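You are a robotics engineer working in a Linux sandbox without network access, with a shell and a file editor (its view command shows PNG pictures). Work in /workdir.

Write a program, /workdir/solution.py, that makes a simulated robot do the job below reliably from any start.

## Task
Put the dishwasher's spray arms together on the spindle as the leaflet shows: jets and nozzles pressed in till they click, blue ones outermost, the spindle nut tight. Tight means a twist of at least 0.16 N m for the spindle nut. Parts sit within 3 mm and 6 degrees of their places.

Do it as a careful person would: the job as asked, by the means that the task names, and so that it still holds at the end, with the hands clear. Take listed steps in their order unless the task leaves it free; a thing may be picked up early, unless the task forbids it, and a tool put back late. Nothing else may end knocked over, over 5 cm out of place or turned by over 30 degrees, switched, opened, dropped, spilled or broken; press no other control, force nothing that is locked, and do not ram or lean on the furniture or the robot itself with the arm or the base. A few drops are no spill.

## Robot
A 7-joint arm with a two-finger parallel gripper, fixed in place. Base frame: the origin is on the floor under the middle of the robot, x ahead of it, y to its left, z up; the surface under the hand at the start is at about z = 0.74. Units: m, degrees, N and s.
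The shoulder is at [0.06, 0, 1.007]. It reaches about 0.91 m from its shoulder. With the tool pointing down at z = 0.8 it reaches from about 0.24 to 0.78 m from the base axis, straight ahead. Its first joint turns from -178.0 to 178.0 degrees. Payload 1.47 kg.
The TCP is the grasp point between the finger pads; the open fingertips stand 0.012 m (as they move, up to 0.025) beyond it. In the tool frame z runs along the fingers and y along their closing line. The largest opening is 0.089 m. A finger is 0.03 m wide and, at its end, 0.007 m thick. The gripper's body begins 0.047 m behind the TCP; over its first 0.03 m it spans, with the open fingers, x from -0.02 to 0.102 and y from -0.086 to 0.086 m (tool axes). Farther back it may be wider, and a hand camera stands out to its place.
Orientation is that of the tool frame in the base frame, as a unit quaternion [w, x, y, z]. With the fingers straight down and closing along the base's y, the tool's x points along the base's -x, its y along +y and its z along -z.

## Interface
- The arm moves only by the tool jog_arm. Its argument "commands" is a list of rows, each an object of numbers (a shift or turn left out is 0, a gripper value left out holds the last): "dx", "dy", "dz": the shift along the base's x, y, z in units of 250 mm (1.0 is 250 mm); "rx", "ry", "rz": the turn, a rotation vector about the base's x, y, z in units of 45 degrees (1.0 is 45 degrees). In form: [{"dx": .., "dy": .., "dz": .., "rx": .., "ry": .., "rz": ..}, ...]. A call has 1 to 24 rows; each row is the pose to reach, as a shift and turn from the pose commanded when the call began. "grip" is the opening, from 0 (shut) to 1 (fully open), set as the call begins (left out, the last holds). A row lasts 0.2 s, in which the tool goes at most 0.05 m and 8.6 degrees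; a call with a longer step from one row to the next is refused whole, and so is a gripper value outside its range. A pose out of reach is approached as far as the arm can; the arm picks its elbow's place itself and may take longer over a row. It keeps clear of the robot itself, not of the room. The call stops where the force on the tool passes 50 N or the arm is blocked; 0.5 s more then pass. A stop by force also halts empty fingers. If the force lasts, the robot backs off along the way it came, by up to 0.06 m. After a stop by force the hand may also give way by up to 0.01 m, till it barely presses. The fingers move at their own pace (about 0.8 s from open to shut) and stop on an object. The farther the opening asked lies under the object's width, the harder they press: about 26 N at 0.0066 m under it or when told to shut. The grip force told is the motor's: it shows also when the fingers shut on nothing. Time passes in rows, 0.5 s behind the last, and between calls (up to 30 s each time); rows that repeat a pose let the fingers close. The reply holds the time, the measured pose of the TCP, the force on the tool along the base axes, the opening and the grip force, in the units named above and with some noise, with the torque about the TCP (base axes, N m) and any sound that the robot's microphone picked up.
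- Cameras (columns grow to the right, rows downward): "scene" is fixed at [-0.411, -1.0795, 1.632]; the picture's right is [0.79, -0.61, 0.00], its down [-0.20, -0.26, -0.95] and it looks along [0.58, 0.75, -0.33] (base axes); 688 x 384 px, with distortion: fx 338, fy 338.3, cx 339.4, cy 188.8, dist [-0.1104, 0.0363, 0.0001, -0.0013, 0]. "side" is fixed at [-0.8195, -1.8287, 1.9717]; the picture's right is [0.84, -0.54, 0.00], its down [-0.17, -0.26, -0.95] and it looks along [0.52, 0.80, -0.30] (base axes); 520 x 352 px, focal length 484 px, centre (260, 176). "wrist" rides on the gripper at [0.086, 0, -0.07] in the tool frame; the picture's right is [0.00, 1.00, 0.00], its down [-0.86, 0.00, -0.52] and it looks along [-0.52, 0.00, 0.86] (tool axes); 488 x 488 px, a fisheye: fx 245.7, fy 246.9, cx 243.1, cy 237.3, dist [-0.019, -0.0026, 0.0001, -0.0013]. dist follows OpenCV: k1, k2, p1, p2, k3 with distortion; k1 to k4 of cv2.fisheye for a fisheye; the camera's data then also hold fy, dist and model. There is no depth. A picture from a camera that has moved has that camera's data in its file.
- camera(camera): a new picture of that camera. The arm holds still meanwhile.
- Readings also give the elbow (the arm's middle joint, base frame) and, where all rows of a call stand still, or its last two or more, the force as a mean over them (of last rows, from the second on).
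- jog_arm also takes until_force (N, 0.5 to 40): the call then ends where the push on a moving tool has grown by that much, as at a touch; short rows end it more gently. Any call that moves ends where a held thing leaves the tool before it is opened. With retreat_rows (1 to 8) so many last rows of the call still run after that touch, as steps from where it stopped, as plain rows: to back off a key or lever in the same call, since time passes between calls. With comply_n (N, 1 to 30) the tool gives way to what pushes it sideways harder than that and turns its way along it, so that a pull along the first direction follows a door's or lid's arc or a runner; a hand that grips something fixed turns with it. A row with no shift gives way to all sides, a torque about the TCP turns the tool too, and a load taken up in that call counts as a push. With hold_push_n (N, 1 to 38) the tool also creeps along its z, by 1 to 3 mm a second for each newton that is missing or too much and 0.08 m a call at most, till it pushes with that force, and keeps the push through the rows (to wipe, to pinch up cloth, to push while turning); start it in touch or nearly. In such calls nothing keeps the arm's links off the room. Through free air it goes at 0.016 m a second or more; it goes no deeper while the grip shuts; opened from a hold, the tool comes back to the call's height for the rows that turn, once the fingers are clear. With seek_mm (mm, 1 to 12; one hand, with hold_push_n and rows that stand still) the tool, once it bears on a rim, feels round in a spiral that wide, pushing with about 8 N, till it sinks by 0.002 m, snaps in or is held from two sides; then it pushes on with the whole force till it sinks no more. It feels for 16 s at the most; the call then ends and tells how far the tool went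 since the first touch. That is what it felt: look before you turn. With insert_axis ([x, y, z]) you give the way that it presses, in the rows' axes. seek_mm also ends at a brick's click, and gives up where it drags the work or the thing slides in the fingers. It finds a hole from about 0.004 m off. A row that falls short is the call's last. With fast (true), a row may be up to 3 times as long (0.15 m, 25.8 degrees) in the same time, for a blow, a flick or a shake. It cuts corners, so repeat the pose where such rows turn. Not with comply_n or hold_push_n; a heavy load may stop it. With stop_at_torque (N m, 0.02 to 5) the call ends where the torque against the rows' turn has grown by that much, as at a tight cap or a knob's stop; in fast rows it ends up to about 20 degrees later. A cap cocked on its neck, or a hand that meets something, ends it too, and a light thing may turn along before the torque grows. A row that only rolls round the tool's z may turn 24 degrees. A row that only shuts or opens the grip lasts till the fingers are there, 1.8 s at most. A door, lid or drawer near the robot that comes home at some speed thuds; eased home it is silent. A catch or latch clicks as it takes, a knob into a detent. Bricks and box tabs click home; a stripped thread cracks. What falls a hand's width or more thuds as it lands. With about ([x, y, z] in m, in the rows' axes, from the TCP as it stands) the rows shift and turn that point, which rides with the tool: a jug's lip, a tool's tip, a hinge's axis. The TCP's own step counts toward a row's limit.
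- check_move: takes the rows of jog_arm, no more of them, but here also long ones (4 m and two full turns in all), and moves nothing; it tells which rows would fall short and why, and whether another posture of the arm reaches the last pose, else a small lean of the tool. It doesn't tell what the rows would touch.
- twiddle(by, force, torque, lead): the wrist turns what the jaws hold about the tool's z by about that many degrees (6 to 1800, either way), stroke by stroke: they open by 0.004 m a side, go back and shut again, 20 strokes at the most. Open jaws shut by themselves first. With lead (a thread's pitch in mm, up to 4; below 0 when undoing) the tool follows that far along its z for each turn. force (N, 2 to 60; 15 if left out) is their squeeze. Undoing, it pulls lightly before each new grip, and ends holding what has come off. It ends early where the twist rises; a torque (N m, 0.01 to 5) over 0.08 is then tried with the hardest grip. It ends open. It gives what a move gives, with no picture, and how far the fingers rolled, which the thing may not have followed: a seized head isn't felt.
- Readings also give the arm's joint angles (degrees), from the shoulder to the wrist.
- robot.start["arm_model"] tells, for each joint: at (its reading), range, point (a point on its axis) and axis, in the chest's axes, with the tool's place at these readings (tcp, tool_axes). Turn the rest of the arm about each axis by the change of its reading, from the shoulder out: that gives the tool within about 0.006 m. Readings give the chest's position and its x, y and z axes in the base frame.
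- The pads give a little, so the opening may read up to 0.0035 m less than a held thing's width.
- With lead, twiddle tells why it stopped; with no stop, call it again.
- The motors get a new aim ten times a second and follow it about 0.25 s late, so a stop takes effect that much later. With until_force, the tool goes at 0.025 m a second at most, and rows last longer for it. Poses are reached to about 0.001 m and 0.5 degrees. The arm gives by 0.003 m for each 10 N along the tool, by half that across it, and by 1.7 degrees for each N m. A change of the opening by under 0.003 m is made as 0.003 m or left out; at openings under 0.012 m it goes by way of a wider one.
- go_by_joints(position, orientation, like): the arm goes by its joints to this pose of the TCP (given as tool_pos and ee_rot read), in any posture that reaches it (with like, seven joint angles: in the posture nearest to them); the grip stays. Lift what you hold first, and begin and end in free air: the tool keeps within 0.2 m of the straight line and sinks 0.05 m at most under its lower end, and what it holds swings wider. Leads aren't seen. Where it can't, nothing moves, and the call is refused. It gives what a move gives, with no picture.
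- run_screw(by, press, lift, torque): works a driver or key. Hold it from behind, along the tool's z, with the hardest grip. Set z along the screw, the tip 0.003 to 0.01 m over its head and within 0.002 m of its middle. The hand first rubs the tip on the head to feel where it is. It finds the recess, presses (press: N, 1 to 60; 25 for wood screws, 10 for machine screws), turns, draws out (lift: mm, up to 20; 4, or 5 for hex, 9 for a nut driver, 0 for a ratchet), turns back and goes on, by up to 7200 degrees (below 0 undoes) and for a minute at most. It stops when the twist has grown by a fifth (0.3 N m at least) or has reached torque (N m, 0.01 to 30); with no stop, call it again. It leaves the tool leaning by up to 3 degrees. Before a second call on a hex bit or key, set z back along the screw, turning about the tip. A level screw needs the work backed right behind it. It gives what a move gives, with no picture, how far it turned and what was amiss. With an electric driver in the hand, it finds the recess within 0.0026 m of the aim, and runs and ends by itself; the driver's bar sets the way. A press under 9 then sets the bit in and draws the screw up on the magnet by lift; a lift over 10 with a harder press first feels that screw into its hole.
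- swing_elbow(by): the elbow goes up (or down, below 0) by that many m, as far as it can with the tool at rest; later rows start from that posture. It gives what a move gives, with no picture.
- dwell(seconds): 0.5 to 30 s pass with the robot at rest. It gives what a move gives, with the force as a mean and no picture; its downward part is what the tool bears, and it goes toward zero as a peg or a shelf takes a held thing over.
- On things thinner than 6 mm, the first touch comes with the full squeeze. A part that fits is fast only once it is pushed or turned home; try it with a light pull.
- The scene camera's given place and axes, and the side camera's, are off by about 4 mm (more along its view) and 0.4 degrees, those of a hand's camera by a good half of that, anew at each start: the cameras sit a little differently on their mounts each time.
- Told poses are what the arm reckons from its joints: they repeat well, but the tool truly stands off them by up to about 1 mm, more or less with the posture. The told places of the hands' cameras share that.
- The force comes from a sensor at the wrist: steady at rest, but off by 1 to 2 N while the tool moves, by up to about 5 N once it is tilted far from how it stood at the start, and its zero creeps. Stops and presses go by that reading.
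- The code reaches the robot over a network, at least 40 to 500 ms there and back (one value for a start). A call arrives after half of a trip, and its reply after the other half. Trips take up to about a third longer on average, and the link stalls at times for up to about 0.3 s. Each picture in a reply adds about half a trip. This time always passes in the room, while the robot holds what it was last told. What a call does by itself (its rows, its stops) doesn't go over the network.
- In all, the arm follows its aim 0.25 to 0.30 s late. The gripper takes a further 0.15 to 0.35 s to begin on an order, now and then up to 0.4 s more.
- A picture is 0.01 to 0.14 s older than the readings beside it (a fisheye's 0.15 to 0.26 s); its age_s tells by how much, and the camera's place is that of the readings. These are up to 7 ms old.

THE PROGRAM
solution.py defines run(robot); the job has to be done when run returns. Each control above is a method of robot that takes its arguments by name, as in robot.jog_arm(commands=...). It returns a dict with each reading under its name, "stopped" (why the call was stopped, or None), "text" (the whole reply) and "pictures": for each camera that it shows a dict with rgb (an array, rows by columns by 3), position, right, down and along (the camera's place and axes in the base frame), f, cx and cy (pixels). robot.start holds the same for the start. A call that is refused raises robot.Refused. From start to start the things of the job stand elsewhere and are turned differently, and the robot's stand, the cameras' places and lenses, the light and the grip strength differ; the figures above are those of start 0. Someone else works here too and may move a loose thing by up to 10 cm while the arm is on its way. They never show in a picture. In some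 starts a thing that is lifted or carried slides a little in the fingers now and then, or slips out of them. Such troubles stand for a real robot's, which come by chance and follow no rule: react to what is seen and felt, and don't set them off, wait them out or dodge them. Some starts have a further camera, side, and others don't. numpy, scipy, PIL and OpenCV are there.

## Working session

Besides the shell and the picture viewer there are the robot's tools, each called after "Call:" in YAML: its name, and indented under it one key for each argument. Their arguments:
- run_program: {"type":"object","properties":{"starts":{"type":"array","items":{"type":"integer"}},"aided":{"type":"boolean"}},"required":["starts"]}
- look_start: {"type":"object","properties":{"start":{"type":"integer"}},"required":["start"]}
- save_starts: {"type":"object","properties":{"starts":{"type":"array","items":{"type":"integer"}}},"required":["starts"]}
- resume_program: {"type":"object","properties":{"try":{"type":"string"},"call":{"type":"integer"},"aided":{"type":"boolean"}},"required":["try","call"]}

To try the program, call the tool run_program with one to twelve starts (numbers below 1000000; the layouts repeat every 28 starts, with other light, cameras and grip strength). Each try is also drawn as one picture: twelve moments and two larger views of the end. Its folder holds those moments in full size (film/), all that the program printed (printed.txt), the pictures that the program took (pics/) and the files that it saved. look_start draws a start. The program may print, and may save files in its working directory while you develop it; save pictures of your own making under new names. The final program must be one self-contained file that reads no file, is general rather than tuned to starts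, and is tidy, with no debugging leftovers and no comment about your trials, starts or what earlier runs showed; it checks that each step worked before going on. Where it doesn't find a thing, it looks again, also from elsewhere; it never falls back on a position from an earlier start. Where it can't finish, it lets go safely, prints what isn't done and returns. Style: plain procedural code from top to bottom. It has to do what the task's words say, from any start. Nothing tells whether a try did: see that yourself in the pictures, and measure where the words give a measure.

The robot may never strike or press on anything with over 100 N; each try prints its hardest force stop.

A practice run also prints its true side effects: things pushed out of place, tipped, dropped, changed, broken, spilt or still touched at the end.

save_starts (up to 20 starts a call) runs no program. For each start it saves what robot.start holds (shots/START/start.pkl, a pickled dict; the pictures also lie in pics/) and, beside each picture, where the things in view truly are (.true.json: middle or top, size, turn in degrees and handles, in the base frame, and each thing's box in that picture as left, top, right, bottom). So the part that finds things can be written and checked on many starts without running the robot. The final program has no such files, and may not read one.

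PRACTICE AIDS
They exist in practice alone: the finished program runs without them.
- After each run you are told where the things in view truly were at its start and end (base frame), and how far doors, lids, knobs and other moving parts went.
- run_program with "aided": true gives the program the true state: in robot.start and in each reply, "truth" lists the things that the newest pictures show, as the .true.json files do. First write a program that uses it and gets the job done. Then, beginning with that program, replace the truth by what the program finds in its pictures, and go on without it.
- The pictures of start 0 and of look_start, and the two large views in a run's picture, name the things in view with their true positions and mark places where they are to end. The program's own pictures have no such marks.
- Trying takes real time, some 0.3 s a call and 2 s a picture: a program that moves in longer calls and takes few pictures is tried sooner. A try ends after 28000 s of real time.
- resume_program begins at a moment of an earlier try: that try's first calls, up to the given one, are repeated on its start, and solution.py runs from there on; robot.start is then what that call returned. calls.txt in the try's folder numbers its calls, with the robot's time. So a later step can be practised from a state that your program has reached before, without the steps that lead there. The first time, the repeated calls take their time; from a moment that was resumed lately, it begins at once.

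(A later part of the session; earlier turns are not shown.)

```bash
cd /workdir && wc -l src/*.py && cat src/a_head.py src/b_arm.py src/c_world.py
```

```text
   72 src/a_head.py
   69 src/b_arm.py
   89 src/c_world.py
  112 src/d_fit.py
   53 src/e_shapes.py
  211 src/f_see.py
  127 src/g_move.py
  163 src/h_plan.py
  167 src/i_survey.py
  519 src/j_job.py
 1582 total
"""Assembles the dishwasher's spray arms on their spindle, guided by the wrist camera and the wrist's force."""
import itertools

import cv2
import numpy as np
from scipy import ndimage
from scipy.spatial.transform import Rotation

MM = 0.001
TABLE = 0.74
EYE3 = np.eye(3)
X, Y, Z = EYE3


class Trouble(Exception):
    """A step that did not work out."""


class Refusal(Trouble):
    """An order that the robot did not take."""


# ---------------------------------------------------------------- geometry

def unit(v):
    return v / np.maximum(np.linalg.norm(v, axis=-1, keepdims=True), 1e-12)


def norm(v):
    return np.linalg.norm(v, axis=-1)


def rot(axis, degrees):
    """Rotation matrices about the x (0), y (1) or z (2) axis."""
    angle = np.radians(np.asarray(degrees, float))
    i, j = (axis + 1) % 3, (axis + 2) % 3
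    R = np.zeros(angle.shape + (3, 3))
    R[..., axis, axis] = 1
    R[..., i, i] = R[..., j, j] = np.cos(angle)
    R[..., j, i], R[..., i, j] = np.sin(angle), -np.sin(angle)
    return R


def turned(vector):
    return Rotation.from_rotvec(vector, degrees=True).as_matrix()


def turn_of(R):
    return Rotation.from_matrix(R).as_rotvec(degrees=True)


def heading(v):
    return float(np.degrees(np.arctan2(v[1], v[0])))


def angle_between(a, b):
    return float(np.degrees(np.arccos(np.clip(unit(a) @ unit(b), -1, 1))))


def wrapped(degrees):
    return (degrees + 180) % 360 - 180


def tool(yaw, pitch=0.0, roll=0.0):
    """The tool pointing down with its camera toward yaw; pitch leans the fingers that way too."""
    return rot(2, yaw) @ rot(0, roll) @ rot(1, 180 - pitch) @ rot(2, 180)


def lying(yaw, tilt=0.0):
    """A jet on its side with its stem toward yaw, raised by tilt."""
    return rot(2, yaw) @ rot(1, -90 - tilt)


# ---------------------------------------------------------------- the arm's joints

SHOULDER = np.array([0.06, 0, 1.007])
UPPER_ARM, FOREARM, HAND = np.array([[0.0525, 0, 0.293], [-0.0775, 0, 0.3425], [-0.076, 0, 0.2468]])
LOWEST, HIGHEST = np.array([[-175, -116, -175, -3, -175, -95, -175], [175, 118, 175, 181, 175, 178, 175]])


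def forward(q):
    """The TCP, the tool's axes and balls' centres along the forearm, for joint angles q."""
    upper = rot(2, q[..., 0]) @ rot(1, q[..., 1]) @ rot(2, q[..., 2])
    fore = upper @ rot(1, q[..., 3])
    hand = fore @ rot(2, q[..., 4]) @ rot(1, q[..., 5])
    elbow = SHOULDER + upper @ UPPER_ARM
    wrist = elbow + fore @ FOREARM
    back, across = -0.07 * fore[..., 2], 0.05 * hand[..., 1]
    links = [wrist, wrist + across, wrist - across, wrist + back, wrist + 2 * back, wrist + 3 * back, (wrist + 3 * back + elbow) / 2, elbow]
    return wrist + hand @ HAND, hand @ rot(2, q[..., 6] + 180), np.stack(links, -2)


def postures(p, R):
    """All joint angles that reach a pose, with the last joint taken in small steps."""
    q7 = np.arange(-171.0, 172, 3)
    hand = R @ rot(2, -q7 - 180)
    span = p - hand @ HAND - SHOULDER
    a, b = norm(UPPER_ARM), norm(FOREARM)
    cosine = (norm(span) ** 2 - a * a - b * b) / (2 * a * b)
    q4 = np.degrees(np.arccos(np.clip(cosine, -1, 1)) + np.arctan2(UPPER_ARM[0], UPPER_ARM[2]) - np.arctan2(FOREARM[0], FOREARM[2]))
    bend = rot(1, q4)
    chord, n = unit(UPPER_ARM + bend @ FOREARM), unit(span)
    own = np.stack([chord, np.cross(Y, chord), np.broadcast_to(Y, chord.shape)], -1)
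    fore = np.einsum('nij,ni->nj', own, bend[:, :, 2])
    along = np.sum(hand[:, :, 1] * n, 1)
    u = unit(hand[:, :, 1] - along[:, None] * n)
    k = -fore[:, 0] * along / (fore[:, 1] * np.sqrt(np.maximum(1 - along ** 2, 1e-12)) + 1e-15)
    found = []
    for side in (1, -1):
        m = k[:, None] * u + side * np.sqrt(np.maximum(1 - k * k, 0))[:, None] * np.cross(n, u)
        upper = np.stack([n, m, np.cross(n, m)], -1) @ own.transpose(0, 2, 1)
        rest = (upper @ bend).transpose(0, 2, 1) @ hand
        for s in (1, -1):
            q = np.degrees([np.arctan2(s * upper[:, 1, 2], s * upper[:, 0, 2]), s * np.arccos(np.clip(upper[:, 2, 2], -1, 1)),
                            np.arctan2(s * upper[:, 2, 1], -s * upper[:, 2, 0]), np.radians(q4),
                            np.arctan2(-rest[:, 0, 1], rest[:, 1, 1]), np.arctan2(-rest[:, 2, 0], rest[:, 2, 2]), np.radians(q7)])
            found.append(q.T[(np.abs(cosine) < 1) & (np.abs(k) < 1)])
    q = np.concatenate(found)
    return q[np.all((q > LOWEST) & (q < HIGHEST), 1)]


def arm_gap(q, among):
    return clearance(forward(q)[2], np.array([50, 45, 45, 55, 55, 55, 60, 70]) * MM, among)


def best_posture(p, R, among, near=None, pull=1 / 150):
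    """The posture for a pose that keeps best clear of joint limits, straight joints and the room, and its strain."""
    q = postures(p, R)
    if not len(q):
        return None, np.inf
    room = np.minimum(q - LOWEST, HIGHEST - q)
    room[:, 3] = np.minimum(q[:, 3] + 2, room[:, 3] + 15)
    strain = (np.sum((np.maximum(45 - room, 0) / 20) ** 2, 1) + (np.maximum(30 - np.abs(q[:, 5]), 0) / 12) ** 2
              + (np.maximum(50 - q[:, 3], 0) / 8) ** 2 + (q[:, 2] / 70) ** 2 + (q[:, 0] / 120) ** 2 + 1.5 * (q[:, 5] < 0))
    detour = np.zeros(len(q)) if near is None else norm(q - near) * pull
    few = np.argsort(strain + detour)[:30]
    q, strain, detour = q[few], strain[few], detour[few]
    strain = strain + (np.maximum(0.035 - arm_gap(q, among), 0) / 0.007) ** 2
    best = (strain + detour).argmin()
    return q[best], float(strain[best])


# ---------------------------------------------------------------- what stands where

WORLD = {}
WIDEST = 0.0888


def tip_of(width):
    """How far the fingertips stand beyond the TCP at this opening."""
    return np.sqrt(0.055 ** 2 - (width / 2 - 0.009) ** 2) - 0.030


def corners(low, high):
    return np.array([[x, y, z] for x in (low[0], high[0]) for y in (low[1], high[1]) for z in (low[2], high[2])])


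def block(centre, half, R=EYE3):
    return np.array(centre, float), R, np.array(half, float), 0.0


def drum(p, R, radius, bottom, top):
    return p + R[:, 2] * (top + bottom) / 2, R, np.array([0, 0, (top - bottom) / 2]), radius


def hull_of(solid, margin=0.0):
    centre, R, half, radius = solid
    half = half + margin
    if radius:
        return centre + np.vstack([circle(s * half[2] * Z, radius + margin, 16)[:, :3] for s in (1, -1)]) @ R.T
    return centre + corners(-half, half) @ R.T


def solids_of(part):
    kind, p, R = part['kind'], part['p'], part['R']
    if kind in ARMS:
        arm = ARMS[kind]
        body = block(p + R[:, 2] * arm['deck'] * MM / 2, np.array([arm['reach'], arm['side'] + 0.5, arm['deck'] / 2]) * MM, R)
        heads = [drum(p + R @ hole, R, 0.009, 0, 0.014) for hole in part.get('filled', ())]
        return [body, drum(p, R, arm['hub'] * MM, 0, arm['top'] * MM)] + heads
    profile = PROFILES[kind]
    return [drum(p, R, max(r0, r1) * MM, h0 * MM, h1 * MM) for (r0, h0), (r1, h1) in zip(profile, profile[1:]) if h1 > h0]


def solids(without=(), parts=None):
    """Everything that the hand has to keep clear of."""
    parts = WORLD['parts'] if parts is None else parts
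    return list(WORLD['fixed'].values()) + [s for part in parts if not any(part is w for w in without) for s in solids_of(part)]


def clearance(points, radii, among):
    """The least gap between sets of balls and the given solids, as far as it is under some centimetres."""
    least = np.full(points.shape[:-2], 0.05)
    low, high = points.reshape(-1, 3).min(0), points.reshape(-1, 3).max(0)
    for centre, R, half, radius in among:
        if np.any(np.maximum(low - centre, centre - high) - np.abs(R) @ half > radius + np.max(radii) + 0.05):
            continue
        d = np.abs((points - centre) @ R) - half
        flat = np.hypot(np.maximum(d[..., 0], 0), np.maximum(d[..., 1], 0)) + np.minimum(np.maximum(d[..., 0], d[..., 1]), 0) - radius
        gap = np.hypot(np.maximum(flat, 0), np.maximum(d[..., 2], 0)) + np.minimum(np.maximum(flat, d[..., 2]), 0)
        least = np.minimum(least, (gap - radii).min(-1))
    return least


def hand_balls(width):
    """Balls that fill the hand, as x, y, z and radius in the tool's frame; the bulky parts with some room to spare."""
    tip, half, balls = tip_of(width) / MM, width / 2 / MM, []
    for s in (1, -1):
        balls += [(x, s * (half + 3.5), tip - z, 3.5) for x in np.linspace(-12.5, 12.5, 6) for z in (3.5, 8, 13, 19, 26, 33)]
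        balls += [(x, s * (half + y), tip - 0.5, 0.5) for x in (-15, 15) for y in (0.5, 6.5)]
        balls += [(x * (13 - r), s * (half + y), tip - z, r) for x in (-1, 0, 1) for y, z, r in ((7, 7, 4.2), (7, 14, 6.5), (8, 24, 8), (9, 34, 9))]
        balls += [(x, s * (half + y), tip - z, r) for x in (-8, 0, 8) for y, z, r in ((11, 46, 11), (25, 61, 13))]
        balls += [(0, s * (half + 27), tip - 75, 18)]
    balls += [(x, y, -55, 10) for x in (-12, 12, 22) for y in (-12, 0, 12)]
    balls += [(0, y, -66, 25) for y in (-40, -20, 0, 20, 40)] + [(0, y, -93, 36) for y in (-25, 0, 25)]
    balls += [(0, 0, -125, 47), (0, 0, -160, 52), (0, 0, -200, 52), (0, 0, -245, 56), (90, 0, -78, 30), (60, 0, -105, 24)]
    return np.array(balls) * MM


def part_balls(part):
    balls = []
    for centre, R, half, radius in solids_of(part):
        size = radius or half[1]
        balls += [np.r_[centre + x * R[:, 0], size] for x in np.linspace(-1, 1, int(half[0] / 0.008) + 1) * max(half[0] - size, 0)]
    return np.array(balls)


def hand_gap(p, R, balls, among):
    return clearance(p[..., None, :] + balls[:, :3] @ np.swapaxes(R, -1, -2), balls[:, 3], among)
```

```bash
cd /workdir && cat src/g_move.py src/h_plan.py
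```

```text
# ---------------------------------------------------------------- moving

def command(name, aim=None, **arguments):
    """Gives the robot one order and keeps its readings, and the pose that the next rows will count from."""
    robot = WORLD['robot']
    try:
        WORLD['now'] = reply = getattr(robot, name)(**arguments)
    except robot.Refused as refusal:
        raise Refusal(f'the robot refused {name}: {refusal}') from None
    WORLD['aim'] = aim if aim and not reply['stopped'] else pose()
    return reply


def pose():
    w, x, y, z = WORLD['now']['ee_rot']
    return np.array(WORLD['now']['tool_pos']), Rotation.from_quat([x, y, z, w]).as_matrix()


def joints():
    return np.array(WORLD['now']['joint angles'])


def look():
    return make_view(WORLD['robot'].camera(camera='wrist')['pictures']['wrist'], pose()[0], WORLD['now']['width'])


def row(shift=np.zeros(3), turn=np.zeros(3)):
    return dict(zip(('dx', 'dy', 'dz', 'rx', 'ry', 'rz'), map(float, np.r_[shift / 0.25, turn / 45])))


def grip(width):
    return command('jog_arm', WORLD['aim'], commands=[row()], grip=float(np.clip(width / WIDEST, 0, 1)))['width']


def line(p, R=None, step=0.04, **options):
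    """Goes straight to a pose. With until_force a touch may end it early; then the answer is True."""
    R, corrected = WORLD['aim'][1] if R is None else R, False
    while True:
        start, facing = WORLD['aim']
        shift, turn = p - start, turn_of(R @ facing.T)
        needed = int(max(1, np.ceil(norm(shift) / step), np.ceil(norm(turn) / 8)))
        count = min(needed, 23)
        rows = [row(shift * i / needed, turn * i / needed) for i in [*range(1, count + 1), count]]
        aim = start + shift * count / needed, turned(turn * count / needed) @ facing
        stopped = command('jog_arm', aim, commands=rows, **options)['stopped']
        if stopped and 'until_force' in options and 'force' in stopped:
            return True
        error = norm(pose()[0] - aim[0])
        if stopped or error > (0.005 if corrected else 0.015) + 0.0015 * options.get('until_force', 0):
            raise Trouble(stopped or 'the arm fell short of its aim')
        if error > 0.0018 and not corrected and not options:
            WORLD['aim'], corrected = pose(), True
        elif count == needed:
            return False


def by_joints(q):
    """Turns all joints evenly toward a posture, for as long as the tool stays near a straight line; True once it is there."""
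    for share in (1, 0.5, 0.25, 0.1):
        leg = joints() + share * (q - joints())
        path, (p, R, _) = forward(np.linspace(joints(), leg, 21))[0], forward(leg)
        if norm(path - np.linspace(path[0], p, 21)).max() < 0.12 and path[:, 2].min() > min(path[0, 2], p[2]) - 0.03:
            x, y, z, w = map(float, Rotation.from_matrix(R).as_quat())
            try:
                stopped = command('go_by_joints', (p, R), position=p.tolist(), orientation=[w, x, y, z], like=leg.tolist())['stopped']
            except Refusal:
                continue
            if stopped or norm(pose()[0] - p) > 0.01:
                raise Trouble(stopped or 'the arm fell short of its aim')
            return share == 1
    line(p, R)
    return False


def route(p, R, q):
    """A way from here to a posture that keeps the arm, the hand and its load clear of everything, rising as far as it takes.

    Returns the posture to rise to in a straight line, if any, and those to pass by the joints.
    """
    among, (start, turn), held, now = solids(), pose(), WORLD['held'], joints()
    hand = hand_balls(WORLD['now']['width'])
    balls = np.vstack([hand, part_balls(held)]) if held else hand

    def way_out(at, facing, near, height):
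        if height < at[2] + 0.003:
            return near
        for inward in (0, 0.4, 1, 2):
            end = at + (height - at[2]) * (Z - inward * unit(at * [1, 1, 0]))
            posture = best_posture(end, facing, among, near, 1 / 10)[0]
            gaps = hand_gap(np.linspace(at, end, 15), facing, hand, among)
            if posture is not None and norm(posture - near) < 75 and posture[3] > min(near[3], 40) and gaps.min() > min(gaps[0], 0.004) - MM:
                return posture
        return None

    def sweep_gap(a, b):
        path = np.linspace(a, b, int(np.abs(b - a).max() / 2) + 3)
        return min(hand_gap(*forward(path)[:2], balls, among).min(), arm_gap(path, among).min())

    heights = (0, 0.86, 0.9, 0.94, 1.0, 1.06)
    outs, ins = [way_out(start, turn, now, z) for z in heights], [way_out(p, R, q, z) for z in heights]
    middle, tucked = (np.array([heading(start + p), lean, 0, 105 - lean, 0, 70, (now[6] + q[6]) / 2]) for lean in (15, -15))
    ends = sorted({(id(a), id(b)): (i + j, a, b) for i, a in enumerate(outs) for j, b in enumerate(ins)
                   if a is not None and b is not None}.values(), key=lambda end: end[0])
    for margin, via in ((0.028, []), (0.028, [middle]), (0.028, [tucked]), (0.015, []), (0.015, [tucked])):
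        for _, first, last in ends:
            stops = [first, *via, last]
            if all(sweep_gap(a, b) > margin for a, b in zip(stops, stops[1:])):
                return None if first is now else first, stops[1:]
    raise Trouble('there is no clear way')


def travel(p, R, q=None):
    """Goes to a pose in free air. The way is checked anew after each leg, as the arm has a say in its posture."""
    q = best_posture(p, R, solids(), joints())[0] if q is None else q
    if q is None:
        raise Trouble('a pose is out of reach')
    for _ in range(14):
        rise, stops = route(p, R, q)
        if rise is not None:
            line(forward(rise)[0])
        elif by_joints(stops[0]) and len(stops) == 1:
            if stops[0] is not q:
                line(p, R)
            return
    raise Trouble('the arm does not get there')

# ---------------------------------------------------------------- choosing grasps

HOVER = 0.06
STRAIN = 9.0


def is_upright(part):
    return part['R'][2, 2] > 0.7


def is_lying(part):
    return abs(part['R'][2, 2]) < 0.7


def hull_of_part(part):
    return np.vstack([hull_of(solid) for solid in solids_of(part)])


def floor_under(part):
    """The height of the top that a part rests on."""
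    lowest = part['p'][2] if is_upright(part) else hull_of_part(part)[:, 2].min()
    return lowest if lowest > TABLE + 0.005 else TABLE


def holds(part, skew):
    """Where the pads can meet a part: that point, the width there and the tool's heading."""
    kind, p, R = part['kind'], part['p'], part['R']
    if kind in ARMS:
        return [(p + R @ [x * MM, 0, ARMS[kind]['deck'] * 0.7 * MM], girth(kind), heading(R[:, 0]) + turn)
                for x in (0, 12, -12, 26, -26) for turn in (0, 180)]
    bottom, top = PROFILES[kind][0][1] * MM, PROFILES[kind][-1][1] * MM
    if not is_lying(part):
        return [(p + R[:, 2] * top * (0.7 if is_upright(part) else 0.35), girth(kind), yaw) for yaw in range(0, 360, 15)]
    yaw, middle = heading(R[:, 2]), middle_of(part)
    if skew:
        spans = [(turn, (hull_of_part(part) - middle) @ rot(2, turn)[:, 1]) for turn in range(0, 360, 15)]
        return [(middle + rot(2, turn)[:, 1] * (span.max() + span.min()) / 2, round(np.ptp(span), 3), turn) for turn, span in spans]
    return ([(p + R[:, 2] * (0.0066 if kind in PLUGS else top / 2), girth(kind), yaw + turn) for turn in (0, 180)]
            + [(middle, top - bottom, yaw + turn) for turn in (90, 270)])


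def fingertips(width):
    return corners((-0.0155, -width / 2 - 0.007, tip_of(width)), (0.0155, width / 2 + 0.007, tip_of(width)))


def grasps(part, among, skew):
    """Grasps that keep the fingers off everything else, each with its cost; the arm's reach is not yet weighed."""
    found, floor = [], floor_under(part)
    rolls = (0, 6, -6, 12, -12) if (part['kind'] in ARMS or is_lying(part)) and not skew else (0,)
    for spot, width, yaw in holds(part, skew):
        for pitch, roll, inset in itertools.product((-10, -5, 0, 12, 25, 38, 50), rolls, (5, 10, 15, 25)):
            R = tool(yaw, pitch, roll)
            p = spot - R @ [(inset - 15) * MM, 0, tip_of(width)]
            lowest = (p + fingertips(width + 0.004) @ R.T)[:, 2].min()
            depth = (lowest - floor - 0.001) / -R[2, 2]
            if depth > 0.0025:
                cost = (roll / 6) ** 2 + max(0.0055 - depth, 0) / 0.001 + (pitch / 60) ** 2 + abs(inset - 15) / 20
                if part['kind'] in ARMS:
                    cost += (norm((spot - part['p'])[:2]) / 0.02) ** 2
                found.append(dict(p=p + R[:, 2] * min(depth, 0.022), R=R, width=width, cost=cost, skew=skew))
    others, kept = [s for s in among if s is not WORLD['fixed']['table']], []
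    for width in {g['width'] for g in found}:
        group = [g for g in found if g['width'] == width]
        p, R = np.array([g['p'] for g in group]), np.array([g['R'] for g in group])
        off_table = hand_gap(p, R, hand_balls(width)[-14:], [WORLD['fixed']['table']]) > 0.004
        for play in (0.014, 0.007):
            gap = np.min([hand_gap(p + z * Z, R, hand_balls(width + play), others) for z in (0, 0.01, 0.025, 0.04, HOVER)], 0)
            kept += [dict(g, open=width + play, cost=g['cost'] + (play < 0.01) + (max(0.006 - room, 0) / 0.003) ** 2)
                     for g, room, fine in zip(group, gap, off_table) if fine and room > (0.003 if play > 0.01 else 0.0008)]
    return sorted(kept, key=lambda g: g['cost'])


def strain_at(p, R, among, rise, near=None, limit=STRAIN):
    """The posture for hovering over a pose, and the strain of coming down from there."""
    q, high = best_posture(p + rise * Z, R, among, near)
    if high > limit:
        return None, np.inf
    low, strain = best_posture(p, R, among, q, 1 / 10)
    return (q, max(high, strain)) if strain <= limit and norm(low - q) < 60 else (None, np.inf)


def swing(a, b):
    """The least turn that takes direction a to b."""
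    return turned(unit(np.cross(a, b)) * angle_between(a, b))


def gripped(part, p, R):
    """A part's pose in the frame of a tool that shuts on it at p, R: the pads centre it and turn it square."""
    held = dict(part, p=(part['p'] - p) @ R, R=R.T @ part['R'], down=-Z @ R)
    middle, side, axis = middle_of(held), held['R'][:, 1], held['R'][:, 2]
    if part['kind'] in ARMS:
        turn = swing(side, Y * np.sign(side[1]))
    else:
        turn = swing(axis, axis * [1, 0, 1] if abs(axis[1]) < 0.8 else Y * np.sign(axis[1]))
    return dict(held, p=middle * [1, 0, 1] + turn @ (held['p'] - middle), R=turn @ held['R'])


def hand_for(held, p, R):
    """The tool's pose that brings a held part to p, R."""
    turn = R @ held['R'].T
    return p - turn @ held['p'], turn


def can_seat(held):
    """Whether a grasp leaves the part's seating face free and lets the camera look down on it."""
    axis, tips = held['R'][:, 2], fingertips(girth(held['kind']))
    if held['kind'] == 'nut':
        return axis[2] < -0.998 and abs(held['p'][0]) < 0.002
    level = abs(axis[1]) < 0.25 and axis[0] > -0.1 and axis[2] < 0.1
    return level and ((tips * [1, 0, 1] - held['p']) @ axis).min() > 0.0004


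def deliveries(held, seat, among, least=0.0015, limit=STRAIN):
    """The turns about a seat's axis in which the hand can bring a held part down on it, each with its cost and posture."""
    balls, found = hand_balls(girth(held['kind']) + 0.008), []
    balls[:, 3] -= 0.003 * (balls[:, 3] < 0.004)
    outward = heading(seat['R'].T @ seat['p']) - heading(held['R'].T @ (X + Z))
    for spin in (0, 180) if held['kind'] in ARMS else outward + np.arange(-90, 91, 15):
        R = seat['R'] @ rot(2, spin)
        p, turn = hand_for(held, seat['p'], R)
        gap = hand_gap(p + np.linspace(0, seat['rise'], 8)[:, None] * Z, turn, balls, among).min()
        pressed = hand_gap(*hand_for(held, seat['p'] - seat['sag'] * Z, seat['tilt'] @ R), balls, seat['beside'])
        if min(gap, pressed) > least:
            q, strain = strain_at(p, turn, among, seat['rise'], limit=limit)
            if q is not None:
                found.append((strain + (max(0.012 - pressed, 0) / 0.006) ** 2 + (max(0.004 - gap, 0) / 0.003) ** 2, R, q))
    return found


def plan(part, among, weigh=lambda held: 0, skew=False):
    """The cheapest grasp, with the cost of what follows it given by weigh; None if there is none."""
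    best, tried, body = None, 0, part_balls(part)
    if hand_gap(np.arange(0.03, 0.15, 0.01)[:, None] * Z, EYE3, body, among).min() < -0.003:
        return None
    for grasp in grasps(part, among, skew):
        if tried > 60 or (best and grasp['cost'] > best['total'] - 2):
            break
        if any(norm(grasp['p'] - p) < 0.008 and norm(turn_of(grasp['R'] @ R.T)) < 20 for p, R in WORLD['failed']):
            continue
        after = weigh(gripped(part, grasp['p'], grasp['R']))
        if np.isfinite(after) and not (best and grasp['cost'] + after > best['total']):
            q, strain = strain_at(grasp['p'], grasp['R'], among, HOVER, joints())
            tried += bool(best)
            if q is not None and not (best and grasp['cost'] + after + strain >= best['total']):
                best = dict(grasp, q=q, total=grasp['cost'] + after + strain)
    return best


def plan_direct(part, seat, among):
    """A grasp in which the part can go straight to its seat."""
    strains = {}

    def weigh(held):
        if not can_seat(held):
            return np.inf
        key = tuple(np.round(np.r_[held['p'] * 300, held['R'][:, 2] * 20]))
        if key not in strains:
            strains[key] = min((way[0] for way in deliveries(held, seat, among)), default=np.inf)
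        return strains[key]

    return plan(part, among, weigh)
```

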